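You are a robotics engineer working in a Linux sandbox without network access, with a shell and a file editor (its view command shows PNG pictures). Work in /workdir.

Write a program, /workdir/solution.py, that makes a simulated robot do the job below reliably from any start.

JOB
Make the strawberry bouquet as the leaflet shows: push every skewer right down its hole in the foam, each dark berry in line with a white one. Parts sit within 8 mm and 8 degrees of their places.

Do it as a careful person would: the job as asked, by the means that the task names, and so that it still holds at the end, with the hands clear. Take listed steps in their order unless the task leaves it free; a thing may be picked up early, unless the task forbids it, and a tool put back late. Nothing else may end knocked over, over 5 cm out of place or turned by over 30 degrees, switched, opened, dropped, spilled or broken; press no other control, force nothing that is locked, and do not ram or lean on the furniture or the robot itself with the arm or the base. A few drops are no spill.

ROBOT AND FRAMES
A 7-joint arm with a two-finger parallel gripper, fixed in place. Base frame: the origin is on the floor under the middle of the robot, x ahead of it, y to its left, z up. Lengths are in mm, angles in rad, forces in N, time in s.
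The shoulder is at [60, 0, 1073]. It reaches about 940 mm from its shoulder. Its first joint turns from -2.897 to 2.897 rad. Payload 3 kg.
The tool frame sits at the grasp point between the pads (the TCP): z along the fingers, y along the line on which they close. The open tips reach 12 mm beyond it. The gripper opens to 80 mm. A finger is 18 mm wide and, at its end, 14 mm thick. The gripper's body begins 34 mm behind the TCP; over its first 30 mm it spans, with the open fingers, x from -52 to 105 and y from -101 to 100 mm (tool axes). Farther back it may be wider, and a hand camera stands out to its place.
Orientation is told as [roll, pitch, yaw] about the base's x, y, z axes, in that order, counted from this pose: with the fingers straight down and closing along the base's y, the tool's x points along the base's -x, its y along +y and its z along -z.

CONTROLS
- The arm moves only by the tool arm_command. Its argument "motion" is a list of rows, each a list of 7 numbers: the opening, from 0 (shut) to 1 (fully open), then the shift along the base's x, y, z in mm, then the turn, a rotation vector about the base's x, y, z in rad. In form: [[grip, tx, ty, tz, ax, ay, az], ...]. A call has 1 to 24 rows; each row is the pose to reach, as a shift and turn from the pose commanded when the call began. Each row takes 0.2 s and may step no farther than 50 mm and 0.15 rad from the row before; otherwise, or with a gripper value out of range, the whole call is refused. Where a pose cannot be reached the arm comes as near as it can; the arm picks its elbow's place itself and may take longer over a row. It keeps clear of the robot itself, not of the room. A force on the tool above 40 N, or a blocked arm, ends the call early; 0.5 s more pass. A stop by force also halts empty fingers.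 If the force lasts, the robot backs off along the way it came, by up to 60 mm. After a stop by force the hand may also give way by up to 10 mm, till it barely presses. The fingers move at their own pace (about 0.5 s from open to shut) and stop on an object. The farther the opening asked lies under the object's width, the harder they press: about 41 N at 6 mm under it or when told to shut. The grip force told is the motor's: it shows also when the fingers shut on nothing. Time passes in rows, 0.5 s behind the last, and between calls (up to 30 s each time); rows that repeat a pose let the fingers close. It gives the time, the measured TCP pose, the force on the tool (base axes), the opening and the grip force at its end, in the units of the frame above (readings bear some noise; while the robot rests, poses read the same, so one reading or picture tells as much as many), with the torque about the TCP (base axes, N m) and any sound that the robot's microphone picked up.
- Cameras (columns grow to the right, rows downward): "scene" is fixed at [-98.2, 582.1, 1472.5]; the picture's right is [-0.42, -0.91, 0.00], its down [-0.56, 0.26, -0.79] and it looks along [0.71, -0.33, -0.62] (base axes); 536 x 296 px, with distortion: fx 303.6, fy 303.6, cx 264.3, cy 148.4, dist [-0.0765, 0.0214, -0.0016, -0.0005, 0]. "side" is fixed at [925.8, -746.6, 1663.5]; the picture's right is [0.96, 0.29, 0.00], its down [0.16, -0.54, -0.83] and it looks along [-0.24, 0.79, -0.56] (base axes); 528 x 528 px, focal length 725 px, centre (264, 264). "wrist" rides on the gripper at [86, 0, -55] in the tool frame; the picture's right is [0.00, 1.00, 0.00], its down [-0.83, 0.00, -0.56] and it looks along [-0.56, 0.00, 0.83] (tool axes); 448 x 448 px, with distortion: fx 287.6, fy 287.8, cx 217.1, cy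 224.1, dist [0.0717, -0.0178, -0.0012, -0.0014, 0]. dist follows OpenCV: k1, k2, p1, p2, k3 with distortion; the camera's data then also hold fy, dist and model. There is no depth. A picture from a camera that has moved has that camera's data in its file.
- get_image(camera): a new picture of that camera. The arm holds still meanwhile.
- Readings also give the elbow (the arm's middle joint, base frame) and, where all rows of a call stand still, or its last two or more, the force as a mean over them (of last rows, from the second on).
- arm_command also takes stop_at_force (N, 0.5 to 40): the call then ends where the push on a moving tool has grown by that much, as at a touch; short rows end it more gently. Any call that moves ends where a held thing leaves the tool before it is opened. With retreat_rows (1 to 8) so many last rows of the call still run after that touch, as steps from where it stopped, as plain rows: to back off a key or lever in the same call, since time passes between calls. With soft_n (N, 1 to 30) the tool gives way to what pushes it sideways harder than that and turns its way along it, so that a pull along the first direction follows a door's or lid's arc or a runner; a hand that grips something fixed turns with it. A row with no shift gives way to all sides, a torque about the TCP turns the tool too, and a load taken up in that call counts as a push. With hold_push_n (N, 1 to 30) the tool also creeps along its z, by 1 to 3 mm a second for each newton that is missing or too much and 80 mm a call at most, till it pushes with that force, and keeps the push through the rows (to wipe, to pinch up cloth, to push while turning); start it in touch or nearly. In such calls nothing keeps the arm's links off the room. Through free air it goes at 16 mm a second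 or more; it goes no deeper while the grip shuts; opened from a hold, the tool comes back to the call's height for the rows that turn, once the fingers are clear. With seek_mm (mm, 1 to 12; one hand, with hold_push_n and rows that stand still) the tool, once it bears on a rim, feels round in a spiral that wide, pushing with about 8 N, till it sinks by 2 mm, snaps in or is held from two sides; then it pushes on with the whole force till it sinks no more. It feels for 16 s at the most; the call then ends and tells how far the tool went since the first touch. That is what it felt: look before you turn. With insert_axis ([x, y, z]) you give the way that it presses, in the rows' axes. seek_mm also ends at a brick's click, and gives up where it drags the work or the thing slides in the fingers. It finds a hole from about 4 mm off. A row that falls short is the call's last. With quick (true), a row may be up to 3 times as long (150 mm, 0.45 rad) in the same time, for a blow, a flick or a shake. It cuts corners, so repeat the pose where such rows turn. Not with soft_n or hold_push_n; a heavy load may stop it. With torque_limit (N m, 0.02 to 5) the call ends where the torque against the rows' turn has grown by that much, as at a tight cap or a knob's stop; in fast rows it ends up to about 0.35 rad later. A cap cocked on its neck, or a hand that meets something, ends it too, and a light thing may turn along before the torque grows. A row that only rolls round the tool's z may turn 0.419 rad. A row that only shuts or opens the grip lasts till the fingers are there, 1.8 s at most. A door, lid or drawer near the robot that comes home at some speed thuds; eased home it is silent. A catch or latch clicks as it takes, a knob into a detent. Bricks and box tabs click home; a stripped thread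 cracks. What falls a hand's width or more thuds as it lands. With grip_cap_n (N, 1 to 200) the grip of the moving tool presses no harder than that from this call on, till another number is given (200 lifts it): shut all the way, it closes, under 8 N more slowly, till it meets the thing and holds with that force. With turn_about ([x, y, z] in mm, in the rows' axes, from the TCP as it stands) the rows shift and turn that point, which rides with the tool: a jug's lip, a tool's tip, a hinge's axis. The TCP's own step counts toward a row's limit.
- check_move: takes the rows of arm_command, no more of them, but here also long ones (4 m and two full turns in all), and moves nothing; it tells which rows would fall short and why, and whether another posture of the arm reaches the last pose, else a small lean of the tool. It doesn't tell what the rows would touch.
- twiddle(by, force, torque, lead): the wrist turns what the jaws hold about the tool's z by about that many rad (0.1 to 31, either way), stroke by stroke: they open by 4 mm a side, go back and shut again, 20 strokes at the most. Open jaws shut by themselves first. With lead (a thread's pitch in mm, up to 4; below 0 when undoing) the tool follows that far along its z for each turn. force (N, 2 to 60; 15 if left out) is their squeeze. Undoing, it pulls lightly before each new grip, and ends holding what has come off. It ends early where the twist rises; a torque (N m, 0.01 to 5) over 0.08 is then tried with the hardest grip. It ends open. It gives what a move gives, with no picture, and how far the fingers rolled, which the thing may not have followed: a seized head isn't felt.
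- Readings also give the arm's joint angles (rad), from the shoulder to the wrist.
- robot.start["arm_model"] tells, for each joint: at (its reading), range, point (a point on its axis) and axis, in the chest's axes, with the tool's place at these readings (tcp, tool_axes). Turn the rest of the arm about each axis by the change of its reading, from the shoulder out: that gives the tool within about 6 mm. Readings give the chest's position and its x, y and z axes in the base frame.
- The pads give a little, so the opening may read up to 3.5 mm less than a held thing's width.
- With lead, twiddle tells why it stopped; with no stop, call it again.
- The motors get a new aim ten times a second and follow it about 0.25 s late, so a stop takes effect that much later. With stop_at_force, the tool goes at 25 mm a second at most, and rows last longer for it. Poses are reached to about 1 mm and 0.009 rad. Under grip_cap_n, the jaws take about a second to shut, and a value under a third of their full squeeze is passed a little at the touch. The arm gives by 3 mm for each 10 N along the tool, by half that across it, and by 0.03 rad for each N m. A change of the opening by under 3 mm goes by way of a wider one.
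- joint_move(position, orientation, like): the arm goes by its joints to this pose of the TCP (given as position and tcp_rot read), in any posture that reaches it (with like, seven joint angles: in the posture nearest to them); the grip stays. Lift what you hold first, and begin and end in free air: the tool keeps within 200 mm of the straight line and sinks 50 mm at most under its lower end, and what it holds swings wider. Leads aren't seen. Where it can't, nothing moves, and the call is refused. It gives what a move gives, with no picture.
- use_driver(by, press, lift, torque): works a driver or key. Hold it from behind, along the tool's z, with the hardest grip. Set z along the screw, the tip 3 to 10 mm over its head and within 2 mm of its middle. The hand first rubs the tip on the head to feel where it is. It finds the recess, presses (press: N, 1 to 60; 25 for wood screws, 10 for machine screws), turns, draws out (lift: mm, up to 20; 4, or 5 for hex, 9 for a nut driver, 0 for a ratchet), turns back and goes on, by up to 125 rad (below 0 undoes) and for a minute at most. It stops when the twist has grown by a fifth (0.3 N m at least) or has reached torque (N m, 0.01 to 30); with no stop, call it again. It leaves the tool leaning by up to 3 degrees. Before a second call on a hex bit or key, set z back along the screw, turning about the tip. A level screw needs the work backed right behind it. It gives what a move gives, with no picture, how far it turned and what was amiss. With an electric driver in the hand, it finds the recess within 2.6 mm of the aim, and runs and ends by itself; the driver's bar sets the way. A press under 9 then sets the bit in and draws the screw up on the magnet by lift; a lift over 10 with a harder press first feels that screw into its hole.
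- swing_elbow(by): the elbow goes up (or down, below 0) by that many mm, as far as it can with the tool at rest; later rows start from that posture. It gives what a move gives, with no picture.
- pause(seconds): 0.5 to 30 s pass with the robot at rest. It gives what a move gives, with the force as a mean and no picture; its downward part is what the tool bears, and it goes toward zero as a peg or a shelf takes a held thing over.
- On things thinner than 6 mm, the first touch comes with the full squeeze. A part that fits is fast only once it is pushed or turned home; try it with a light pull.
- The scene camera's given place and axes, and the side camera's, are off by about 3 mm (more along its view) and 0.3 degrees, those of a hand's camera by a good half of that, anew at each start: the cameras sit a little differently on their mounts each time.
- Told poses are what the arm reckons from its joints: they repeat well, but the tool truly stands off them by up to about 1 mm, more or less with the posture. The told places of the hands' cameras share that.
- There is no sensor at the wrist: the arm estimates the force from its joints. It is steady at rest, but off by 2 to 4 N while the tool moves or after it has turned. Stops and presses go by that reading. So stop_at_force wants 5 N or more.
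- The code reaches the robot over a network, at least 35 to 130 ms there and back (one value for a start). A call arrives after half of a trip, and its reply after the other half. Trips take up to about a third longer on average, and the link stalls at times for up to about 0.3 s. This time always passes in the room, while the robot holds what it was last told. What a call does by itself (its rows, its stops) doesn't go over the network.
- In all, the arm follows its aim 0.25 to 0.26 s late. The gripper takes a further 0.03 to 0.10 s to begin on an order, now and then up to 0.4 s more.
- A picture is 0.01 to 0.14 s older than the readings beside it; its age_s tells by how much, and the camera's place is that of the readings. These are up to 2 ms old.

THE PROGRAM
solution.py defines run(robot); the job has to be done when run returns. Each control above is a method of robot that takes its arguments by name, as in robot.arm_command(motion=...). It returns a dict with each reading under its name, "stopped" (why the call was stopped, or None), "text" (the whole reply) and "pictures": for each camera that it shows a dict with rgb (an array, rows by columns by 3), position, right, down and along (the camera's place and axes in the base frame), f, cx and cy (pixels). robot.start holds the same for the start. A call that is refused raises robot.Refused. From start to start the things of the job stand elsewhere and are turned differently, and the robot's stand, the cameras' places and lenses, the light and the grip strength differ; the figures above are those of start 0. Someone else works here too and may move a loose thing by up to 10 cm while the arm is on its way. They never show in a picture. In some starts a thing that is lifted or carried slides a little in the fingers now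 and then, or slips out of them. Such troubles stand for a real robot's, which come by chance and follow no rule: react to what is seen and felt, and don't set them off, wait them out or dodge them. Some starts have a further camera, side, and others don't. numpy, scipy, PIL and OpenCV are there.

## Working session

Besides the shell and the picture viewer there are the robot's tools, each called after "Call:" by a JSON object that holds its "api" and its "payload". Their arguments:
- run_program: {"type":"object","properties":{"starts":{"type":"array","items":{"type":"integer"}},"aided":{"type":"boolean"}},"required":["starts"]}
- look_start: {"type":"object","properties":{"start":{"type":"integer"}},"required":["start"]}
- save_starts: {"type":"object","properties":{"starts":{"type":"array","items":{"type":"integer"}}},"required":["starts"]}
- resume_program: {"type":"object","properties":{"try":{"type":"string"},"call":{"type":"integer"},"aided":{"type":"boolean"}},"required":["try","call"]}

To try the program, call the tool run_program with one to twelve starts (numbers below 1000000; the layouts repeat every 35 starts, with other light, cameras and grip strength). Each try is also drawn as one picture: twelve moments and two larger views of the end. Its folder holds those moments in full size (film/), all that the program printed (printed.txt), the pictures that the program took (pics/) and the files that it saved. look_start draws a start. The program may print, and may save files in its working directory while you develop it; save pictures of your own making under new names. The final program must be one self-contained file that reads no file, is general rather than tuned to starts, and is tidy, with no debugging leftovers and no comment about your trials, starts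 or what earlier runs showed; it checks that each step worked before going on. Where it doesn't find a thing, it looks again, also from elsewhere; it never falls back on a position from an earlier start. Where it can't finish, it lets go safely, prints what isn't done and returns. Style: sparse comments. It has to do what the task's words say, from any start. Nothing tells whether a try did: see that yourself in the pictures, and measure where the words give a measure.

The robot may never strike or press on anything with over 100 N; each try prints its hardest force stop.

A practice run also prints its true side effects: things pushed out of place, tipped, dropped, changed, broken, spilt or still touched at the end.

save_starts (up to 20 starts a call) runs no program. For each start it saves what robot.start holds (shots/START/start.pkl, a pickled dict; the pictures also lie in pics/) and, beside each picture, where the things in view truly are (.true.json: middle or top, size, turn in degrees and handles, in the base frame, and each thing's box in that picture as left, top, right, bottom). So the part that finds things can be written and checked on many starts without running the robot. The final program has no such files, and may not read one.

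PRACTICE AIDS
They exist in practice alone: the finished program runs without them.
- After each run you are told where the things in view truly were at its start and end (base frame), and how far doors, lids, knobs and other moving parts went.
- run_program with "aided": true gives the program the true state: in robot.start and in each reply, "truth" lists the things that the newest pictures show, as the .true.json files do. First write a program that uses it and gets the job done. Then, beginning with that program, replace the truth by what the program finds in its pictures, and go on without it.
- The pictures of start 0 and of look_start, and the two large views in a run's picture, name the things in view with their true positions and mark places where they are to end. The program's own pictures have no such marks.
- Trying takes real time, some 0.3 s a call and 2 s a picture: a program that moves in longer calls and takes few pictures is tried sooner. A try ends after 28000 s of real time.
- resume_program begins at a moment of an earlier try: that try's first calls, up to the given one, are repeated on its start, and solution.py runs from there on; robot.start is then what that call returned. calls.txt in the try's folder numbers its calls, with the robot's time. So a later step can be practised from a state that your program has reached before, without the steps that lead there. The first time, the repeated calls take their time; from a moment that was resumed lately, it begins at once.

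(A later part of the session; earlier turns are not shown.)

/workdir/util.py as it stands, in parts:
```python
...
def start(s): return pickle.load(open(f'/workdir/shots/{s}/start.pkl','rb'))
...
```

Call:
{"api": "run_program", "payload": {"starts": [3521,27217,56024,115525,213526,308027,388913,469030,577531,696532,794533,910034]}}

```text
start 3521: the program ran to its end; ended at 497 s after 340 calls; force stops 0; side effects: none; picture: runs/020_start3521/film.png
truly, at the start (base frame, mm): weighted tin planter pot middle [627.0, 272.0, 799.0], turned -74.0 degrees; heart pick middle [749.0, 17.0, 857.0], turned -48.0 degrees; pearl berry pop middle [483.0, 585.0, 837.0], turned -74.0 degrees; pearl berry pop middle [525.0, 441.0, 837.0], turned -74.0 degrees; pearl berry pop middle [702.0, 128.0, 837.0], turned -48.0 degrees; pearl berry pop middle [803.0, 17.0, 837.0], turned -48.0 degrees; pink berry pop middle [406.0, 563.0, 819.0], turned -74.0 degrees; dark berry pop middle [693.0, 19.0, 819.0], turned -48.0 degrees; pink berry pop middle [427.0, 491.0, 819.0], turned -74.0 degrees; dark berry pop middle [643.0, 74.0, 819.0], turned -48.0 degrees; pink berry pop middle [448.0, 419.0, 819.0], turned -74.0 degrees; dark berry pop middle [504.0, 513.0, 819.0], turned -74.0 degrees; pink berry pop middle [744.0, -37.0, 819.0], turned -48.0 degrees; dark berry pop middle [753.0, 72.0, 819.0], turned -48.0 degrees
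truly, at the end (base frame, mm): weighted tin planter pot middle [628.0, 273.0, 799.0], turned -74.0 degrees; heart pick middle [630.0, 272.0, 933.0], turned -74.0 degrees; pearl berry pop middle [648.0, 308.0, 909.0], turned -123.0 degrees; pearl berry pop middle [592.0, 293.0, 909.0], turned 27.0 degrees; pearl berry pop middle [663.0, 252.0, 909.0], turned -66.0 degrees; pearl berry pop middle [609.0, 236.0, 909.0], turned 7.0 degrees; pink berry pop middle [564.0, 255.0, 886.0], turned -153.0 degrees; dark berry pop middle [596.0, 215.0, 886.0], turned -58.0 degrees; pink berry pop middle [646.0, 209.0, 886.0], turned -52.0 degrees; dark berry pop middle [570.0, 304.0, 886.0], turned 45.0 degrees; pink berry pop middle [609.0, 336.0, 886.0], turned -74.0 degrees; dark berry pop middle [659.0, 330.0, 886.0], turned -80.0 degrees; pink berry pop middle [690.0, 291.0, 886.0], turned 162.0 degrees; dark berry pop middle [685.0, 241.0, 886.0], turned -135.0 degrees
truly, parts that move: pink treat box lid flap turns from 90 (shut) to 0 (open) degrees: 0 at the start, 0 to 0 on the way, 0 at the end; light switch rocker turns from -7 (shut) to 7 (open) degrees: 7 at the start, 7 to 7 on the way, 7 at the end
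The bouquet is finished.

start 27217: the program ran to its end; ended at 494 s after 327 calls; force stops 0; side effects: none; picture: runs/020_start27217/film.png
truly, at the start (base frame, mm): weighted tin planter pot middle [589.0, 332.0, 799.0], turned -35.0 degrees; heart pick middle [780.0, 3.0, 857.0], turned -42.0 degrees; pearl berry pop middle [378.0, 597.0, 837.0], turned -42.0 degrees; pearl berry pop middle [489.0, 497.0, 837.0], turned -42.0 degrees; pearl berry pop middle [722.0, 108.0, 837.0], turned -42.0 degrees; pearl berry pop middle [834.0, 8.0, 837.0], turned -42.0 degrees; pink berry pop middle [324.0, 537.0, 819.0], turned -42.0 degrees; dark berry pop middle [725.0, -2.0, 819.0], turned -42.0 degrees; pink berry pop middle [380.0, 487.0, 819.0], turned -42.0 degrees; dark berry pop middle [669.0, 49.0, 819.0], turned -42.0 degrees; pink berry pop middle [436.0, 437.0, 819.0], turned -42.0 degrees; dark berry pop middle [434.0, 547.0, 819.0], turned -42.0 degrees; pink berry pop middle [780.0, -52.0, 819.0], turned -42.0 degrees; dark berry pop middle [778.0, 58.0, 819.0], turned -42.0 degrees
truly, at the end (base frame, mm): weighted tin planter pot middle [589.0, 332.0, 799.0], turned -35.0 degrees; heart pick middle [592.0, 333.0, 933.0], turned -35.0 degrees; pearl berry pop middle [630.0, 338.0, 909.0], turned -76.0 degrees; pearl berry pop middle [596.0, 291.0, 909.0], turned -76.0 degrees; pearl berry pop middle [583.0, 372.0, 909.0], turned -7.0 degrees; pearl berry pop middle [549.0, 325.0, 909.0], turned -93.0 degrees; pink berry pop middle [536.0, 369.0, 886.0], turned -36.0 degrees; dark berry pop middle [654.0, 344.0, 886.0], turned -128.0 degrees; pink berry pop middle [643.0, 294.0, 886.0], turned -3.0 degrees; dark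 berry pop middle [525.0, 320.0, 886.0], turned 84.0 degrees; pink berry pop middle [627.0, 385.0, 886.0], turned -102.0 degrees; dark berry pop middle [578.0, 396.0, 886.0], turned -30.0 degrees; pink berry pop middle [552.0, 278.0, 886.0], turned -44.0 degrees; dark berry pop middle [601.0, 267.0, 886.0], turned 27.0 degrees
truly, parts that move: pink treat box lid flap turns from 90 (shut) to 0 (open) degrees: 0 at the start, 0 to 0 on the way, 0 at the end
The bouquet is finished.

start 56024: the program ran to its end; ended at 476 s after 326 calls; force stops 0; side effects: none; picture: runs/020_start56024/film.png
truly, at the start (base frame, mm): weighted tin planter pot middle [602.0, 312.0, 799.0], turned -24.0 degrees; heart pick middle [857.0, 153.0, 857.0], turned -45.0 degrees; pearl berry pop middle [324.0, 476.0, 837.0], turned -35.0 degrees; pearl berry pop middle [446.0, 390.0, 837.0], turned -35.0 degrees; pearl berry pop middle [806.0, 261.0, 837.0], turned -45.0 degrees; pearl berry pop middle [912.0, 155.0, 837.0], turned -45.0 degrees; pink berry pop middle [278.0, 411.0, 819.0], turned -35.0 degrees; dark berry pop middle [802.0, 152.0, 819.0], turned -45.0 degrees; pink berry pop middle [339.0, 368.0, 819.0], turned -35.0 degrees; dark berry pop middle [749.0, 205.0, 819.0], turned -45.0 degrees; pink berry pop middle [400.0, 325.0, 819.0], turned -35.0 degrees; dark berry pop middle [385.0, 433.0, 819.0], turned -35.0 degrees; pink berry pop middle [855.0, 98.0, 819.0], turned -45.0 degrees; dark berry pop middle [859.0, 208.0, 819.0], turned -45.0 degrees; drying stand middle [363.0, 401.0, 753.0], turned -35.0 degrees
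truly, at the end (base frame, mm): weighted tin planter pot middle [602.0, 312.0, 799.0], turned -24.0 degrees; heart pick middle [604.0, 311.0, 933.0], turned -24.0 degrees; pearl berry pop middle [587.0, 351.0, 909.0], turned -63.0 degrees; pearl berry pop middle [563.0, 297.0, 909.0], turned -114.0 degrees; pearl berry pop middle [640.0, 326.0, 909.0], turned -36.0 degrees; pearl berry pop middle [616.0, 274.0, 909.0], turned -2.0 degrees; pink berry pop middle [628.0, 372.0, 886.0], turned -136.0 degrees; dark berry pop middle [663.0, 336.0, 886.0], turned -99.0 degrees; pink berry pop middle [662.0, 286.0, 886.0], turned 20.0 degrees; dark berry pop middle [625.0, 251.0, 886.0], turned -8.0 degrees; pink berry pop middle [542.0, 339.0, 886.0], turned -132.0 degrees; dark berry pop middle [578.0, 374.0, 886.0], turned -8.0 degrees; pink berry pop middle [575.0, 252.0, 886.0], turned -42.0 degrees; dark berry pop middle [540.0, 289.0, 886.0], turned 111.0 degrees
truly, parts that move: pink treat box lid flap turns from 90 (shut) to 0 (open) degrees: 0 at the start, 0 to 0 on the way, 0 at the end
The bouquet is finished.

start 115525: the program ran to its end; ended at 353 s after 212 calls; force stops 0; side effects: none; picture: runs/020_start115525/film.png
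truly, at the start (base frame, mm): weighted tin planter pot middle [608.0, 261.0, 799.0], turned -73.0 degrees; heart pick middle [747.0, 18.0, 857.0], turned -56.0 degrees; pearl berry pop middle [496.0, 600.0, 837.0], turned -50.0 degrees; pearl berry pop middle [593.0, 485.0, 837.0], turned -50.0 degrees; pearl berry pop middle [716.0, 134.0, 837.0], turned -56.0 degrees; pearl berry pop middle [801.0, 10.0, 837.0], turned -56.0 degrees; pink berry pop middle [435.0, 548.0, 819.0], turned -50.0 degrees; dark berry pop middle [693.0, 27.0, 819.0], turned -56.0 degrees; pink berry pop middle [483.0, 491.0, 819.0], turned -50.0 degrees; dark berry pop middle [650.0, 89.0, 819.0], turned -56.0 degrees; pink berry pop middle [532.0, 433.0, 819.0], turned -50.0 degrees; dark berry pop middle [545.0, 542.0, 819.0], turned -50.0 degrees; pink berry pop middle [735.0, -35.0, 819.0], turned -56.0 degrees; dark berry pop middle [759.0, 72.0, 819.0], turned -56.0 degrees
truly, at the end (base frame, mm): weighted tin planter pot middle [608.0, 261.0, 799.0], turned -73.0 degrees; heart pick middle [609.0, 260.0, 933.0], turned -73.0 degrees; pearl berry pop middle [484.0, 482.0, 791.0], turned -18.0 degrees; pearl berry pop middle [644.0, 241.0, 909.0], turned -115.0 degrees; pearl berry pop middle [571.0, 280.0, 909.0], turned -76.0 degrees; pearl berry pop middle [589.0, 225.0, 909.0], turned -3.0 degrees; pink berry pop middle [435.0, 548.0, 819.0], turned -50.0 degrees; dark berry pop middle [693.0, 27.0, 819.0], turned -56.0 degrees; pink berry pop middle [483.0, 490.0, 819.0], turned -51.0 degrees; dark berry pop middle [650.0, 89.0, 819.0], turned -56.0 degrees; pink berry pop middle [532.0, 433.0, 819.0], turned -50.0 degrees; dark berry pop middle [545.0, 542.0, 819.0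], turned -49.0 degrees; pink berry pop middle [735.0, -35.0, 819.0], turned -56.0 degrees; dark berry pop middle [759.0, 72.0, 819.0], turned -56.0 degrees
truly, parts that move: light switch rocker turns from -7 (shut) to 7 (open) degrees: 7 at the start, 7 to 7 on the way, 7 at the end; pink treat box lid flap turns from 90 (shut) to 0 (open) degrees: 0 at the start, 0 to 0 on the way, 0 at the end
Setback: the white skewer left the fingers.
Setback: the fingers missed the white skewer.
Setback: the fingers missed the white skewer.
Setback: the fingers missed the white skewer.
Setback: no white skewer is to be seen in the stands.
Not done: 1 white, 4 pink, 4 dark not in the foam.

start 213526: the program ran to its end; ended at 471 s after 331 calls; force stops 0; side effects: none; picture: runs/020_start213526/film.png
truly, at the start (base frame, mm): weighted tin planter pot middle [626.0, 335.0, 799.0], turned -26.0 degrees; heart pick middle [749.0, 74.0, 857.0], turned -49.0 degrees; pearl berry pop middle [347.0, 462.0, 837.0], turned -47.0 degrees; pearl berry pop middle [449.0, 352.0, 837.0], turned -47.0 degrees; pearl berry pop middle [705.0, 186.0, 837.0], turned -49.0 degrees; pearl berry pop middle [804.0, 72.0, 837.0], turned -49.0 degrees; pink berry pop middle [288.0, 408.0, 819.0], turned -47.0 degrees; dark berry pop middle [694.0, 77.0, 819.0], turned -49.0 degrees; pink berry pop middle [339.0, 353.0, 819.0], turned -47.0 degrees; dark berry pop middle [645.0, 134.0, 819.0], turned -49.0 degrees; pink berry pop middle [390.0, 298.0, 819.0], turned -47.0 degrees; dark berry pop middle [398.0, 407.0, 819.0], turned -47.0 degrees; pink berry pop middle [743.0, 20.0, 819.0], turned -49.0 degrees; dark berry pop middle [754.0, 129.0, 819.0],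 turned -49.0 degrees; drying stand middle [369.0, 381.0, 753.0], turned -47.0 degrees
truly, at the end (base frame, mm): weighted tin planter pot middle [626.0, 335.0, 799.0], turned -26.0 degrees; heart pick middle [623.0, 336.0, 933.0], turned -26.0 degrees; pearl berry pop middle [664.0, 348.0, 909.0], turned -86.0 degrees; pearl berry pop middle [612.0, 373.0, 909.0], turned -81.0 degrees; pearl berry pop middle [639.0, 296.0, 909.0], turned 35.0 degrees; pearl berry pop middle [587.0, 321.0, 909.0], turned -18.0 degrees; pink berry pop middle [566.0, 363.0, 886.0], turned -167.0 degrees; dark berry pop middle [688.0, 356.0, 886.0], turned -122.0 degrees; pink berry pop middle [597.0, 275.0, 886.0], turned -63.0 degrees; dark berry pop middle [564.0, 313.0, 886.0], turned 75.0 degrees; pink berry pop middle [685.0, 306.0, 886.0], turned 27.0 degrees; dark berry pop middle [604.0, 397.0, 886.0], turned -4.0 degrees; pink berry pop middle [654.0, 393.0, 886.0], turned -141.0 degrees; dark berry pop middle [647.0, 273.0, 886.0], turned 18.0 degrees
truly, parts that move: pink treat box lid flap turns from 90 (shut) to 0 (open) degrees: 0 at the start, 0 to 0 on the way, 0 at the end
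The bouquet is finished.

start 308027: the program ran to its end; ended at 524 s after 351 calls; force stops 0; side effects: none; picture: runs/020_start308027/film.png
truly, at the start (base frame, mm): weighted tin planter pot middle [642.0, 274.0, 799.0], turned -36.0 degrees; heart pick middle [847.0, 91.0, 857.0], turned -36.0 degrees; pearl berry pop middle [422.0, 506.0, 837.0], turned -44.0 degrees; pearl berry pop middle [529.0, 401.0, 837.0], turned -44.0 degrees; pearl berry pop middle [779.0, 190.0, 837.0], turned -36.0 degrees; pearl berry pop middle [900.0, 102.0, 837.0], turned -36.0 degrees; pink berry pop middle [366.0, 449.0, 819.0], turned -44.0 degrees; dark berry pop middle [792.0, 82.0, 819.0], turned -36.0 degrees; pink berry pop middle [420.0, 397.0, 819.0], turned -44.0 degrees; dark berry pop middle [732.0, 126.0, 819.0], turned -36.0 degrees; pink berry pop middle [473.0, 344.0, 819.0], turned -44.0 degrees; dark berry pop middle [476.0, 454.0, 819.0], turned -44.0 degrees; pink berry pop middle [853.0, 37.0, 819.0], turned -36.0 degrees; dark berry pop middle [840.0, 146.0, 819.0], turned -36.0 degrees; drying stand middle [448.0, 426.0, 753.0], turned -44.0 degrees
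truly, at the end (base frame, mm): weighted tin planter pot middle [643.0, 274.0, 799.0], turned -36.0 degrees; heart pick middle [645.0, 274.0, 933.0], turned -35.0 degrees; pearl berry pop middle [602.0, 267.0, 909.0], turned -150.0 degrees; pearl berry pop middle [683.0, 281.0, 909.0], turned -67.0 degrees; pearl berry pop middle [636.0, 314.0, 909.0], turned -9.0 degrees; pearl berry pop middle [649.0, 233.0, 909.0], turned -1.0 degrees; pink berry pop middle [696.0, 235.0, 886.0], turned 21.0 degrees; dark berry pop middle [632.0, 339.0, 886.0], turned 19.0 degrees; pink berry pop middle [680.0, 327.0, 886.0], turned -166.0 degrees; dark berry pop middle [654.0, 209.0, 886.0], turned -28.0 degrees; pink berry pop middle [589.0, 312.0, 886.0], turned 7.0 degrees; dark berry pop middle [707.0, 283.0, 887.0], turned -106.0 degrees; pink berry pop middle [605.0, 220.0, 886.0], turned 107.0 degrees; dark berry pop middle [578.0, 263.0, 886.0], turned 93.0 degrees
truly, parts that move: pink treat box lid flap turns from 90 (shut) to 0 (open) degrees: 0 at the start, 0 to 0 on the way, 0 at the end
Setback: the white skewer left the fingers.
The bouquet is finished.

start 388913: the program ran to its end; ended at 455 s after 320 calls; force stops 0; side effects: none; picture: runs/020_start388913/film.png
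truly, at the start (base frame, mm): weighted tin planter pot middle [606.0, 301.0, 799.0], turned -75.0 degrees; heart pick middle [748.0, -3.0, 857.0], turned -78.0 degrees; pearl berry pop middle [410.0, 561.0, 837.0], turned -45.0 degrees; pearl berry pop middle [516.0, 455.0, 837.0], turned -45.0 degrees; pearl berry pop middle [764.0, 116.0, 837.0], turned -78.0 degrees; pearl berry pop middle [795.0, -31.0, 837.0], turned -78.0 degrees; pink berry pop middle [353.0, 505.0, 819.0], turned -45.0 degrees; dark berry pop middle [701.0, 26.0, 819.0], turned -78.0 degrees; pink berry pop middle [407.0, 452.0, 819.0], turned -45.0 degrees; dark berry pop middle [686.0, 99.0, 819.0], turned -78.0 degrees; pink berry pop middle [460.0, 399.0, 819.0], turned -45.0 degrees; dark berry pop middle [463.0, 508.0, 819.0], turned -45.0 degrees; pink berry pop middle [716.0, -48.0, 819.0], turned -78.0 degrees; dark berry pop middle [779.0, 42.0, 819.0], turned -78.0 degrees; drying stand middle [435.0, 480.0, 753.0], turned -45.0 degrees
truly, at the end (base frame, mm): weighted tin planter pot middle [606.0, 301.0, 799.0], turned -75.0 degrees; heart pick middle [608.0, 303.0, 933.0], turned -75.0 degrees; pearl berry pop middle [570.0, 322.0, 909.0], turned -25.0 degrees; pearl berry pop middle [585.0, 266.0, 909.0], turned -34.0 degrees; pearl berry pop middle [626.0, 337.0, 909.0], turned -83.0 degrees; pearl berry pop middle [641.0, 281.0, 909.0], turned -86.0 degrees; pink berry pop middle [669.0, 318.0, 886.0], turned 37.0 degrees; dark berry pop middle [572.0, 245.0, 886.0], turned -59.0 degrees; pink berry pop middle [542.0, 285.0, 886.0], turned -112.0 degrees; dark berry pop middle [549.0, 334.0, 886.0], turned 4.0 degrees; pink berry pop middle [589.0, 365.0, 886.0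], turned -42.0 degrees; dark berry pop middle [639.0, 358.0, 886.0], turned -61.0 degrees; pink berry pop middle [622.0, 238.0, 886.0], turned -42.0 degrees; dark berry pop middle [662.0, 269.0, 886.0], turned -145.0 degrees
truly, parts that move: pink treat box lid flap turns from 90 (shut) to 0 (open) degrees: 0 at the start, 0 to 0 on the way, 0 at the end
The bouquet is finished.

start 469030: the program ran to its end; ended at 506 s after 328 calls; force stops 0; side effects: none; picture: runs/020_start469030/film.png
truly, at the start (base frame, mm): weighted tin planter pot middle [634.0, 268.0, 799.0], turned -81.0 degrees; heart pick middle [762.0, -7.0, 857.0], turned -51.0 degrees; pearl berry pop middle [427.0, 568.0, 837.0], turned -27.0 degrees; pearl berry pop middle [561.0, 501.0, 837.0], turned -27.0 degrees; pearl berry pop middle [721.0, 106.0, 837.0], turned -51.0 degrees; pearl berry pop middle [817.0, -10.0, 837.0], turned -50.0 degrees; pink berry pop middle [391.0, 497.0, 819.0], turned -27.0 degrees; dark berry pop middle [707.0, -3.0, 819.0], turned -50.0 degrees; pink berry pop middle [458.0, 463.0, 819.0], turned -27.0 degrees; dark berry pop middle [660.0, 55.0, 819.0], turned -50.0 degrees; pink berry pop middle [525.0, 429.0, 819.0], turned -27.0 degrees; dark berry pop middle [494.0, 535.0, 819.0], turned -27.0 degrees; pink berry pop middle [755.0, -61.0, 819.0], turned -51.0 degrees; dark berry pop middle [769.0, 48.0, 819.0], turned -50.0 degrees
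truly, at the end (base frame, mm): weighted tin planter pot middle [634.0, 268.0, 799.0], turned -81.0 degrees; heart pick middle [635.0, 270.0, 933.0], turned -81.0 degrees; pearl berry pop middle [609.0, 235.0, 909.0], turned -40.0 degrees; pearl berry pop middle [600.0, 292.0, 909.0], turned 0.0 degrees; pearl berry pop middle [668.0, 245.0, 909.0], turned -82.0 degrees; pearl berry pop middle [658.0, 301.0, 909.0], turned -49.0 degrees; pink berry pop middle [699.0, 278.0, 886.0], turned 40.0 degrees; dark berry pop middle [596.0, 215.0, 886.0], turned -56.0 degrees; pink berry pop middle [569.0, 258.0, 886.0], turned -118.0 degrees; dark berry pop middle [687.0, 230.0, 886.0], turned -134.0 degrees; pink berry pop middle [644.0, 203.0, 886.0], turned -28.0 degrees; dark berry pop middle [673.0, 321.0, 886.0], turned -39.0 degrees; pink berry pop middle [623.0, 333.0, 886.0], turned -51.0 degrees; dark berry pop middle [581.0, 307.0, 886.0], turned 56.0 degrees
truly, parts that move: pink treat box lid flap turns from 90 (shut) to 0 (open) degrees: 0 at the start, 0 to 0 on the way, 0 at the end; light switch rocker turns from -7 (shut) to 7 (open) degrees: 7 at the start, 7 to 7 on the way, 7 at the end
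The bouquet is finished.

start 577531: the program ran to its end; ended at 497 s after 324 calls; force stops 0; side effects: none; picture: runs/020_start577531/film.png
truly, at the start (base frame, mm): weighted tin planter pot middle [603.0, 284.0, 799.0], turned -50.0 degrees; heart pick middle [760.0, 30.0, 857.0], turned -21.0 degrees; pearl berry pop middle [381.0, 476.0, 837.0], turned -49.0 degrees; pearl berry pop middle [479.0, 362.0, 837.0], turned -49.0 degrees; pearl berry pop middle [668.0, 107.0, 837.0], turned -21.0 degrees; pearl berry pop middle [809.0, 55.0, 837.0], turned -21.0 degrees; pink berry pop middle [321.0, 424.0, 819.0], turned -49.0 degrees; dark berry pop middle [710.0, 6.0, 819.0], turned -21.0 degrees; pink berry pop middle [369.0, 367.0, 819.0], turned -49.0 degrees; dark berry pop middle [640.0, 33.0, 819.0], turned -21.0 degrees; pink berry pop middle [418.0, 310.0, 819.0], turned -49.0 degrees; dark berry pop middle [430.0, 419.0, 819.0], turned -49.0 degrees; pink berry pop middle [780.0, -20.0, 819.0], turned -21.0 degrees; dark berry pop middle [738.0, 81.0, 819.0], turned -21.0 degrees
truly, at the end (base frame, mm): weighted tin planter pot middle [603.0, 284.0, 799.0], turned -50.0 degrees; heart pick middle [605.0, 287.0, 933.0], turned -49.0 degrees; pearl berry pop middle [607.0, 325.0, 909.0], turned -77.0 degrees; pearl berry pop middle [644.0, 280.0, 909.0], turned -91.0 degrees; pearl berry pop middle [600.0, 244.0, 909.0], turned 40.0 degrees; pearl berry pop middle [562.0, 288.0, 909.0], turned -11.0 degrees; pink berry pop middle [553.0, 242.0, 886.0], turned -118.0 degrees; dark berry pop middle [609.0, 350.0, 886.0], turned 21.0 degrees; pink berry pop middle [646.0, 234.0, 886.0], turned -18.0 degrees;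 dark berry pop middle [669.0, 279.0, 886.0], turned -75.0 degrees; pink berry pop middle [654.0, 326.0, 886.0], turned 73.0 degrees; dark berry pop middle [538.0, 291.0, 887.0], turned 49.0 degrees; pink berry pop middle [561.0, 335.0, 886.0], turned 131.0 degrees; dark berry pop middle [598.0, 219.0, 886.0], turned 21.0 degrees
truly, parts that move: pink treat box lid flap turns from 90 (shut) to 0 (open) degrees: 0 at the start, 0 to 0 on the way, 0 at the end
The bouquet is finished.

start 696532: the program ran to its end; ended at 480 s after 331 calls; force stops 0; side effects: none; picture: runs/020_start696532/film.png
truly, at the start (base frame, mm): weighted tin planter pot middle [639.0, 338.0, 799.0], turned -27.0 degrees; heart pick middle [814.0, 81.0, 857.0], turned -34.0 degrees; pearl berry pop middle [407.0, 569.0, 837.0], turned -26.0 degrees; pearl berry pop middle [542.0, 503.0, 837.0], turned -26.0 degrees; pearl berry pop middle [743.0, 177.0, 837.0], turned -34.0 degrees; pearl berry pop middle [868.0, 93.0, 837.0], turned -34.0 degrees; pink berry pop middle [372.0, 497.0, 819.0], turned -26.0 degrees; dark berry pop middle [761.0, 69.0, 819.0], turned -34.0 degrees; pink berry pop middle [439.0, 464.0, 819.0], turned -26.0 degrees; dark berry pop middle [698.0, 110.0, 819.0], turned -34.0 degrees; pink berry pop middle [506.0, 431.0, 819.0], turned -26.0 degrees; dark berry pop middle [474.0, 536.0, 819.0], turned -26.0 degrees; pink berry pop middle [823.0, 27.0, 819.0], turned -34.0 degrees; dark berry pop middle [805.0, 135.0, 819.0], turned -34.0 degrees; drying stand middle [457.0, 501.0, 753.0], turned -26.0 degrees
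truly, at the end (base frame, mm): weighted tin planter pot middle [640.0, 338.0, 799.0], turned -27.0 degrees; heart pick middle [640.0, 337.0, 933.0], turned -27.0 degrees; pearl berry pop middle [601.0, 325.0, 909.0], turned -39.0 degrees; pearl berry pop middle [627.0, 377.0, 909.0], turned -35.0 degrees; pearl berry pop middle [653.0, 299.0, 909.0], turned 55.0 degrees; pearl berry pop middle [679.0, 350.0, 909.0], turned 15.0 degrees; pink berry pop middle [698.0, 308.0, 886.0], turned -5.0 degrees; dark berry pop middle [702.0, 359.0, 886.0], turned -81.0 degrees; pink berry pop middle [581.0, 368.0, 886.0], turned -117.0 degrees; dark berry pop middle [619.0, 400.0, 886.0], turned 20.0 degrees; pink berry pop middle [611.0, 279.0, 886.0], turned -64.0 degrees; dark berry pop middle [660.0, 276.0, 886.0], turned 0.0 degrees; pink berry pop middle [670.0, 396.0, 886.0], turned -120.0 degrees; dark berry pop middle [577.0, 317.0, 886.0], turned 102.0 degrees
truly, parts that move: pink treat box lid flap turns from 90 (shut) to 0 (open) degrees: 0 at the start, 0 to 0 on the way, 0 at the end; light switch rocker turns from -7 (shut) to 7 (open) degrees: 7 at the start, 7 to 7 on the way, 7 at the end
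The bouquet is finished.

start 794533: the program ran to its end; ended at 481 s after 325 calls; force stops 0; side effects: none; picture: runs/020_start794533/film.png
truly, at the start (base frame, mm): weighted tin planter pot middle [630.0, 352.0, 799.0], turned -26.0 degrees; heart pick middle [833.0, 190.0, 857.0], turned -49.0 degrees; pearl berry pop middle [304.0, 513.0, 837.0], turned -19.0 degrees; pearl berry pop middle [446.0, 464.0, 837.0], turned -19.0 degrees; pearl berry pop middle [788.0, 301.0, 837.0], turned -49.0 degrees; pearl berry pop middle [887.0, 189.0, 837.0], turned -48.0 degrees; pink berry pop middle [279.0, 437.0, 819.0], turned -19.0 degrees; dark berry pop middle [778.0, 192.0, 819.0], turned -48.0 degrees; pink berry pop middle [350.0, 413.0, 819.0], turned -19.0 degrees; dark berry pop middle [728.0, 248.0, 819.0], turned -48.0 degrees; pink berry pop middle [421.0, 389.0, 819.0], turned -19.0 degrees; dark berry pop middle [375.0, 489.0, 819.0], turned -19.0 degrees; pink berry pop middle [827.0, 136.0, 819.0], turned -48.0 degrees; dark berry pop middle [837.0, 245.0, 819.0], turned -48.0 degrees
truly, at the end (base frame, mm): weighted tin planter pot middle [630.0, 352.0, 799.0], turned -26.0 degrees; heart pick middle [628.0, 350.0, 933.0], turned -26.0 degrees; pearl berry pop middle [591.0, 338.0, 909.0], turned -126.0 degrees; pearl berry pop middle [617.0, 391.0, 909.0], turned -25.0 degrees; pearl berry pop middle [669.0, 366.0, 909.0], turned -75.0 degrees; pearl berry pop middle [643.0, 313.0, 909.0], turned -14.0 degrees; pink berry pop middle [689.0, 323.0, 886.0], turned -4.0 degrees; dark berry pop middle [568.0, 330.0, 886.0], turned 84.0 degrees; pink berry pop middle [571.0, 380.0, 886.0], turned -115.0 degrees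; dark berry pop middle [692.0, 374.0, 886.0], turned -151.0 degrees; pink berry pop middle [602.0, 293.0, 886.0], turned -63.0 degrees; dark berry pop middle [608.0, 414.0, 886.0], turned 0.0 degrees; pink berry pop middle [659.0, 411.0, 886.0], turned -138.0 degrees; dark berry pop middle [651.0, 290.0, 886.0], turned 9.0 degrees
truly, parts that move: pink treat box lid flap turns from 90 (shut) to 0 (open) degrees: 0 at the start, 0 to 0 on the way, 0 at the end
The bouquet is finished.

start 910034: the program ran to its end; ended at 655 s after 410 calls; force stops 0; side effects: bq brown on the floor; picture: runs/020_start910034/film.png
truly, at the start (base frame, mm): weighted tin planter pot middle [661.0, 289.0, 799.0], turned -60.0 degrees; heart pick middle [841.0, 55.0, 857.0], turned -22.0 degrees; pearl berry pop middle [504.0, 585.0, 837.0], turned -50.0 degrees; pearl berry pop middle [601.0, 471.0, 837.0], turned -50.0 degrees; pearl berry pop middle [751.0, 134.0, 837.0], turned -22.0 degrees; pearl berry pop middle [890.0, 79.0, 837.0], turned -22.0 degrees; pink berry pop middle [443.0, 533.0, 819.0], turned -50.0 degrees; dark berry pop middle [791.0, 32.0, 819.0], turned -22.0 degrees; pink berry pop middle [492.0, 476.0, 819.0], turned -50.0 degrees; dark berry pop middle [721.0, 61.0, 819.0], turned -22.0 degrees; pink berry pop middle [540.0, 419.0, 819.0], turned -50.0 degrees; dark berry pop middle [553.0, 528.0, 819.0], turned -50.0 degrees; pink berry pop middle [860.0, 4.0, 819.0], turned -22.0 degrees; dark berry pop middle [821.0, 107.0, 819.0], turned -22.0 degrees; drying stand middle [523.0, 503.0, 753.0], turned -50.0 degrees
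truly, at the end (base frame, mm): weighted tin planter pot middle [663.0, 291.0, 799.0], turned -61.0 degrees; heart pick middle [664.0, 294.0, 933.0], turned -61.0 degrees; pearl berry pop middle [675.0, 330.0, 909.0], turned -89.0 degrees; pearl berry pop middle [624.0, 303.0, 909.0], turned -84.0 degrees; pearl berry pop middle [703.0, 280.0, 909.0], turned -33.0 degrees; pearl berry pop middle [651.0, 252.0, 909.0], turned 19.0 degrees; pink berry pop middle [631.0, 349.0, 886.0], turned -62.0 degrees; dark berry pop middle [-1107.0, 740.0, 12.0], turned 95.0 degrees; pink berry pop middle [720.0, 323.0, 886.0], turned -151.0 degrees; dark berry pop middle [600.0, 310.0, 886.0], turned 122.0 degrees; pink berry pop middle [695.0, 233.0, 886.0], turned -50.0 degrees; dark berry pop middle [726.0, 273.0, 886.0], turned -116.0 degrees; pink berry pop middle [605.0, 260.0, 886.0], turned -125.0 degrees; dark berry pop middle [682.0, 354.0, 886.0], turned -25.0 degrees
truly, parts that move: light switch rocker turns from -7 (shut) to 7 (open) degrees: 7 at the start, 7 to 7 on the way, 7 at the end; pink treat box lid flap turns from 90 (shut) to 0 (open) degrees: 0 at the start, 0 to 0 on the way, 0 at the end
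Setback: the dark skewer left the fingers.
Setback: no dark skewer is to be seen in the stands.
Setback: no dark skewer is to be seen in the stands.
Not done: 1 dark not in the foam.
```

```bash
cd /workdir && cat > lost.py <<'E'
import sys,json,glob,numpy as np
from PIL import Image, ImageDraw
def pics(run):
    d=f'runs/{run}/pics/'
    calls=[l.split() for l in open(f'runs/{run}/calls.txt')]
    alln=sorted(f.split('/')[-1].split('_')[0] for f in glob.glob(d+'*_wrist.png'))[1:]
    return d,[(n,int(c[0]),float(c[1]),np.array(json.load(open(d+n+'_wrist.json'))['position'])) for n,c in zip(alln,[c for c in calls if c[3]=='get_image'])]
def sheet(run,ns,out,w=4,s=336):
    im=Image.new('RGB',(w*s,((len(ns)-1)//w+1)*s))
    for k,n in enumerate(ns):
        r=run
        if isinstance(n,tuple): r,n=n
        a=Image.open(f'runs/{r}/pics/{int(n):03d}_wrist.png').convert('RGB').resize((s,s)); ImageDraw.Draw(a).text((3,3),f'{r} {n}',fill='yellow')
        im.paste(a,(k%w*s,k//w*s))
    im.save(out)
if __name__=='__main__':
    d,L=pics(sys.argv[1]); a,b=map(int,sys.argv[2:4])
    print(' '.join(f"{n}/c{c}/{t:.0f}s:{p[0]:.0f},{p[1]:.0f},{p[2]:.0f}" for n,c,t,p in L if a<=t<=b))
E
python3 lost.py 020_start115525 70 215; echo; python3 lost.py 020_start910034 310 500
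```

```text
057/c46/75s:526,235,1152 059/c48/77s:612,-26,1147 061/c50/79s:653,72,1017 065/c53/83s:654,70,961 067/c55/85s:654,70,1017 070/c57/89s:490,220,1164 072/c59/92s:464,268,1076 074/c61/93s:456,259,1071 077/c63/95s:459,258,1056 082/c67/102s:456,259,1072 084/c69/105s:612,-26,1147 086/c71/107s:731,-38,1023 090/c74/111s:732,-39,968 092/c76/113s:732,-40,1024 095/c78/117s:574,120,1155 097/c80/119s:551,102,1077 099/c82/120s:566,103,1072 101/c84/122s:569,107,1057 106/c88/129s:566,103,1072 109/c90/132s:494,380,1146 111/c92/134s:580,401,1023 114/c95/138s:579,400,968 117/c97/140s:579,399,1024 119/c99/143s:462,202,1247 121/c101/147s:618,204,1111 124/c103/148s:602,196,1105 126/c105/151s:598,198,1090 131/c109/157s:601,195,1106 133/c111/160s:491,381,1147 135/c113/162s:498,515,1024 139/c116/166s:497,514,968 141/c118/168s:496,513,1024 148/c124/179s:599,42,1149 150/c126/183s:431,423,1149 152/c128/188s:576,294,1120 155/c130/191s:624,-136,1098 157/c132/196s:624,274,1130 159/c134/200s:314,599,1095 163/c137/207s:495,382,1144 165/c139/209s:580,401,1024

246/c211/312s:556,334,990 248/c213/316s:639,107,1236 251/c215/320s:726,90,1012 253/c217/321s:742,90,1008 255/c219/324s:737,96,992 259/c223/330s:741,89,1007 261/c225/334s:498,368,1148 263/c227/336s:538,432,966 267/c230/339s:537,432,910 269/c232/342s:537,432,965 271/c234/345s:537,241,1192 274/c237/354s:695,209,1063 277/c239/356s:703,225,1058 279/c241/358s:695,227,1043 287/c249/370s:706,224,1066 289/c251/373s:700,-22,1147 291/c253/375s:758,36,973 295/c256/378s:760,36,918 297/c258/380s:760,36,973 299/c260/384s:553,210,1192 303/c263/395s:608,354,1089 305/c265/397s:632,362,1063 307/c267/399s:630,356,1049 315/c275/411s:634,366,1072 317/c277/416s:682,33,1151 320/c279/418s:650,38,1004 323/c282/422s:653,37,947 325/c284/424s:655,37,1004 327/c286/429s:683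,145,1252 329/c288/434s:549,314,1093 331/c290/437s:589,314,1087 333/c292/440s:596,312,1072 338/c296/446s:589,315,1088 340/c298/452s:697,-18,1147 342/c300/454s:714,-27,966 345/c303/457s:716,-28,910 347/c305/460s:716,-28,966 350/c308/464s:587,147,1213 356/c313/472s:678,59,1151 358/c315/476s:436,411,1151 361/c318/480s:576,298,1100 363/c320/484s:708,-120,1101 365/c322/490s:706,284,1121 368/c324/494s:323,588,1098
```

```bash
cd /workdir && sed -n 116,125p runs/020_start115525/calls.txt | tr '\n' ';'; echo; sed -n 303,314p runs/020_start910034/calls.txt | tr '\n' ';'; python3 -c "
from lost import *
a,b='020_start115525','020_start910034'
sheet('',[(a,139),(a,141),(a,150),(a,165),(b,345),(b,347),(b,350),(b,356)],'m_l.png')"
cat > solution.py <<'E'
def run(robot):
    print(robot.start["text"][:1500])
    o = robot.get_image(camera="scene")
    print([(t["name"][:5], t["centre"], t.get("tilt")) for t in o["truth"] if "pop" in t["name"] and t.get("tilt") not in (0,14,15,16,26,27,28)])
E
```

```text
116 166.0 s get_image;117 168.0 s arm_command;118 168.1 s get_image;119 169.5 s arm_command;120 171.3 s arm_command;121 172.7 s arm_command;122 174.4 s arm_command;123 178.6 s arm_command;124 178.7 s get_image;125 183.1 s arm_command;
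303 457.3 s get_image;304 459.5 s arm_command;305 459.6 s get_image;306 461.0 s arm_command;307 463.7 s arm_command;308 463.8 s get_image;309 466.5 s arm_command;310 467.9 s arm_command;311 469.5 s arm_command;312 472.0 s arm_command;313 472.1 s get_image;314 475.4 s arm_command;
```

View /workdir/m_l.png

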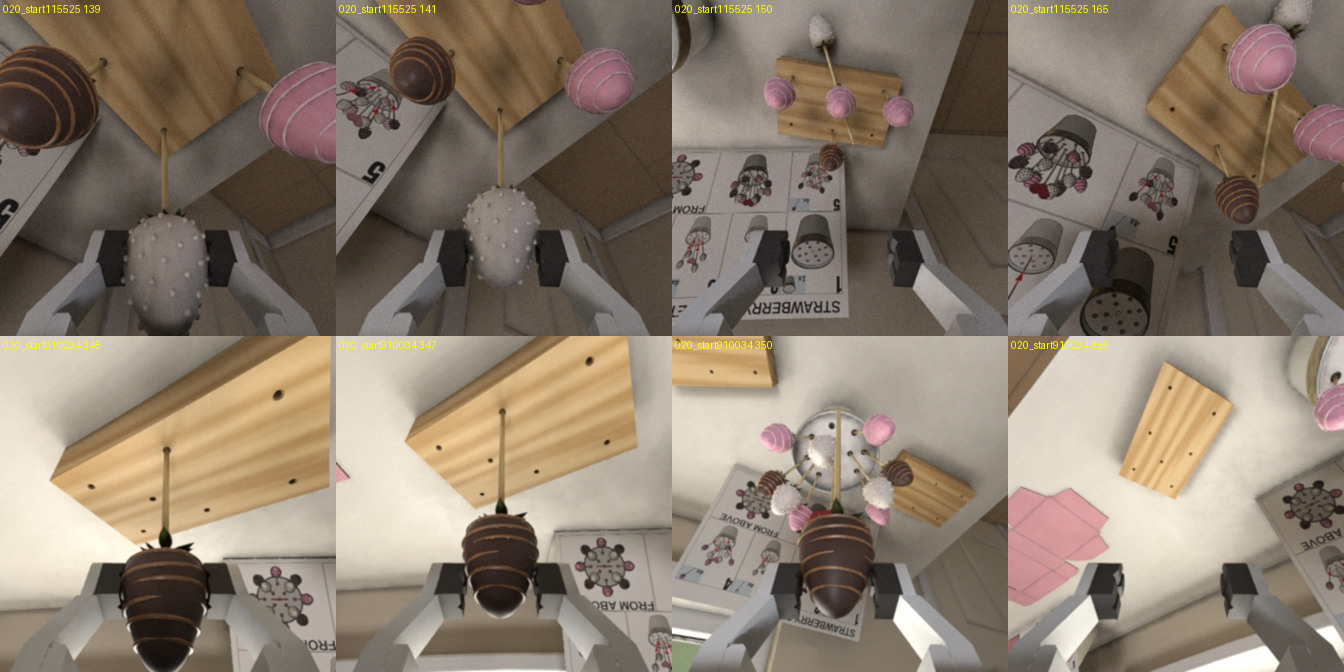

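```bash
cd /workdir && cp final_v2.py solution.py; cat src/x_log.py; sed -n 60,100p runs/014_start31/log.txt | sed 's/ q \[.*\]//' | cut -c1-170
```

```text
# ---- development logging
import pickle, time, sys, traceback
np.set_printoptions(suppress=True,precision=1,linewidth=200)
_run=run
def run(robot):
    LOG=[]; TXT=open('log.txt','w'); S=dict(t=0,truth=robot.start.get('truth'),job=None,hc=None)
    def say(*a): print('%.1f'%S['t'],*a,file=TXT,flush=True)
    def stack():
        f=sys._getframe(2); n=[]
        while f:
            if isinstance(f.f_locals.get('self'),Job) and f.f_code.co_name!='w': n.append(f.f_code.co_name)
            f=f.f_back
        return '<'.join(n[:-1])
    def near(p): return min(S['truth'][1:],key=lambda t:np.linalg.norm(t['centre']-p))
    def terr():
        j=S['job']
        if not S['truth'] or not j or not j.held: return None
        k=j.held.placed(j.arm.p,j.arm.R); c=k.below_top(LENGTH[k.kind]/2)
        return (near(c)['centre']-c)@frame(k.axis,j.arm.R[:,1])
    def fmt(x):
        if isinstance(x,(float,np.floating)): return '%.2f'%x
        if isinstance(x,(tuple,list)): return '('+' '.join(map(fmt,x))+')'
        if isinstance(x,Skewer): return f'{x.kind}{x.tip}'
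        if isinstance(x,(Pot,Stand)): return f'{x.centre}{np.degrees(x.yaw):.1f}'
        if isinstance(x,Option): return 'cost %.1f spin %.0f short %.0f'%(x.cost,np.degrees(x.spin),x.short)
        if isinstance(x,View): return 'view'
        if isinstance(x,np.ndarray) and x.ndim>1: return ''
        return str(x)
    class R:
        start=robot.start; Refused=robot.Refused
        def __getattr__(s,n):
            def call(**kw):
                o=getattr(robot,n)(**kw); S['t']=o.get('t',S['t']); old=S['truth']; S['truth']=o.get('truth'); j=S['job']; tag=stack(); S['n']=S.get('n',0)+1
                if old and S['truth'] and (np.linalg.norm(np.subtract(old[0]['centre'],S['truth'][0]['centre']))>1.5 or abs(old[0]['yaw']-S['truth'][0]['yaw'])>1.5): say('!! POT',old[0]['centre'],old[0]['yaw'],S['truth'][0]['centre'],S['truth'][0]['yaw'],tag)
                if n=='get_image':
                    c=dict(o['pictures']['wrist']); c['rgb']=cv2.imencode('.png',c['rgb'])[1]
                    LOG.append(dict(tag=tag,n=S['n'],pic=c,truth=S['truth'],p=j.arm.p,R=j.arm.R,width=j.arm.width,filled=sorted(j.bench.filled),held=j.held and dict(vars(j.held)),mount=j.mount,
                        pot=j.bench.pot and dict(vars(j.bench.pot)),stands=[dict(vars(k),stock=dict(k.stock)) for k in j.bench.stands]))
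                    say('PIC',S['n'],tag,'w',j.arm.width,'terr',terr())
                elif 'position' in o:
                    extra=[l for l in o['text'].split('\n') if not l.startswith(('t:','pos','tcp','wrist','mom','grip','fing','joint','elbow','chest','mean'))]
                    bad=extra or np.linalg.norm(o['wrist_force'])>14
                    say('!!' if bad else '  ',S['n'],n,tag,o['position'],'F',o['wrist_force'],'w',o['gripper_width'],'q',np.array(o['joint angles']),*extra)
                return o
            return call
    def spy(owner,name,after=None):
        f=owner[name] if isinstance(owner,dict) else getattr(owner,name)
        def w(*a,**k):
            t=time.process_time(); r=f(*a,**k); t=time.process_time()-t
            if 'take_stock' not in stack() or name!='locate_head':
                if name!='path' or t>1 or r is None or r[2].min()<5: say('     ',name,fmt(r) if name!='path' else r and r[2].min(),'cpu %.1f'%t if t>.5 else '',after(*a) if after else '')
            return r
        owner.__setitem__(name,w) if isinstance(owner,dict) else setattr(owner,name,w)
    G=globals()
    for n in ('locate_head','trace_stick','head_drift','track_stand','find_pot','calibrate','heart_turn','fallen_skewers'):
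        if n in G: spy(G,n)
    spy(G,'track_pot',lambda *a:S['truth'] and (S['truth'][0]['centre'][:2],S['truth'][0]['yaw']))
    spy(Planner,'path'); spy(Bench,'choose'); spy(Job,'plan_put'); spy(Job,'stage',lambda j,p,*a:p)
    spy(Job,'measure_held',lambda *a:terr()); spy(Job,'take_stock',lambda j:[k.stock for k in j.bench.stands])
    init=Job.__init__
    def ini(j,r): init(j,r); S['job']=j
    Job.__init__=ini
    sinit=Setback.__init__
    def si(e,*a): Exception.__init__(e,*a); say('!! SETBACK',*a,stack(),S['truth'] and [(t['name'][:4],t['centre'],t['tilt']) for t in S['truth'] if t.get('tilt',0)>35])
    Setback.__init__=si
    try: _run(R())
    except BaseException:
        say('!! CRASH',traceback.format_exc()); raise
    finally:
        pickle.dump(LOG,open('log.pkl','wb')); say('END',S['truth'])
64.7       head_drift 0.00  
64.7       trace_stick (heart[571.7 259.4 878.2] True)  
64.7       head_drift 0.00  
64.7       trace_stick (heart[571.8 259.5 878.2] True)  
64.7       measure_held True  [ 1.  -0.5 -0.2]
64.7       plan_put (0 cost 0.2 spin 0 short 0)  
64.7       stage ([ 612.   266.6 1100.3] )  [ 604.   282.6 1095.3]
66.3    39 arm_command go<insert [612.4, 267.0, 1099.4] F [1.4, -2.4, 2.5] w 54.0
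66.3 PIC 40 look<insert w 54.0 terr [ 1.4 -0.4  0.2]
66.3       head_drift 0.00  
66.3       trace_stick (heart[612.4 266.5 869.8] True)  
66.3       head_drift 0.00  
66.3       trace_stick (heart[612.3 266.4 869.8] True)  
66.3       measure_held True  [ 1.2 -0.7  0.2]
66.3       track_pot [603.7 282.5 857.7]-49.9  ([603.0, 284.0], -50.0)
67.8    41 arm_command go<insert [603.7, 283.3, 1094.7] F [1.0, -2.9, 0.1] w 54.0
67.8 PIC 42 look<insert w 54.0 terr [ 1.3 -1.9 -0.1]
67.8       track_pot [604.1 282.9 857.7]-49.9  ([603.0, 284.0], -50.0)
67.8       head_drift 0.00  
70.0    43 arm_command slide<enter<insert [604.3, 283.9, 1079.2] F [-0.9, -0.7, 0.7] w 54.0
70.0 PIC 44 look<enter<insert w 54.0 terr [ 1.2 -0.9  0.4]
70.0       head_drift 0.00  
72.8    45 arm_command slide<push_home<insert [604.7, 284.2, 1041.0] F [-0.3, -0.1, 5.7] w 54.0
74.4    46 arm_command push_home<insert [604.7, 284.2, 1041.1] F [0.3, -1.0, -1.2] w 65.0
76.4    47 arm_command slide<push_home<insert [604.1, 283.8, 1095.1] F [-0.5, 1.1, -1.6] w 65.0
76.4 PIC 48 look<press_down<push_home<insert w 65.0 terr None
76.4       locate_head ([-0.9  1.7  5.7] 0.51)  
76.4       choose (([723.5  42.6 775.7]-20.9 1) white[  0.    0.  176.5] 2.79 3)  
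79.0    49 arm_command go<look_at<watch_stand<take [680.0, 15.2, 1093.0] F [0.2, -0.4, -2.4] w 53.6
79.0 PIC 50 look<look_at<watch_stand<take w 53.6 terr None
79.0       track_stand [723.9  41.3 775.7]-20.8  
80.6    51 arm_command go<take [667.9, 105.4, 968.2] F [0.5, -1.2, 0.4] w 53.6
80.6 PIC 52 look<take w 53.6 terr None
80.6       locate_head ([1.2 0.7 0. ] 0.80)  
82.6    53 arm_command slide<take [669.2, 106.2, 912.1] F [0.2, -0.2, -1.1] w 53.6
84.3    54 arm_command take [669.1, 106.2, 912.2] F [0.6, -0.1, -1.5] w 35.0
84.3 PIC 55 look<take w 35.0 terr None
87.4 !! 56 arm_command slide<take [669.4, 106.7, 967.9] F [-0.7, 0.2, -1.8] w 4.9 stopped in row 7: the held thing left the tool; the commanded pose is now the measured o
87.4 !! SETBACK the white skewer left the fingers expect<take []
88.6    57 arm_command  [669.4, 106.6, 967.9] F [-0.7, 0.1, -1.4] w 45.6
90.2    58 arm_command  [669.1, 106.6, 1018.0] F [0.7, -0.2, -1.5] w 45.6
```

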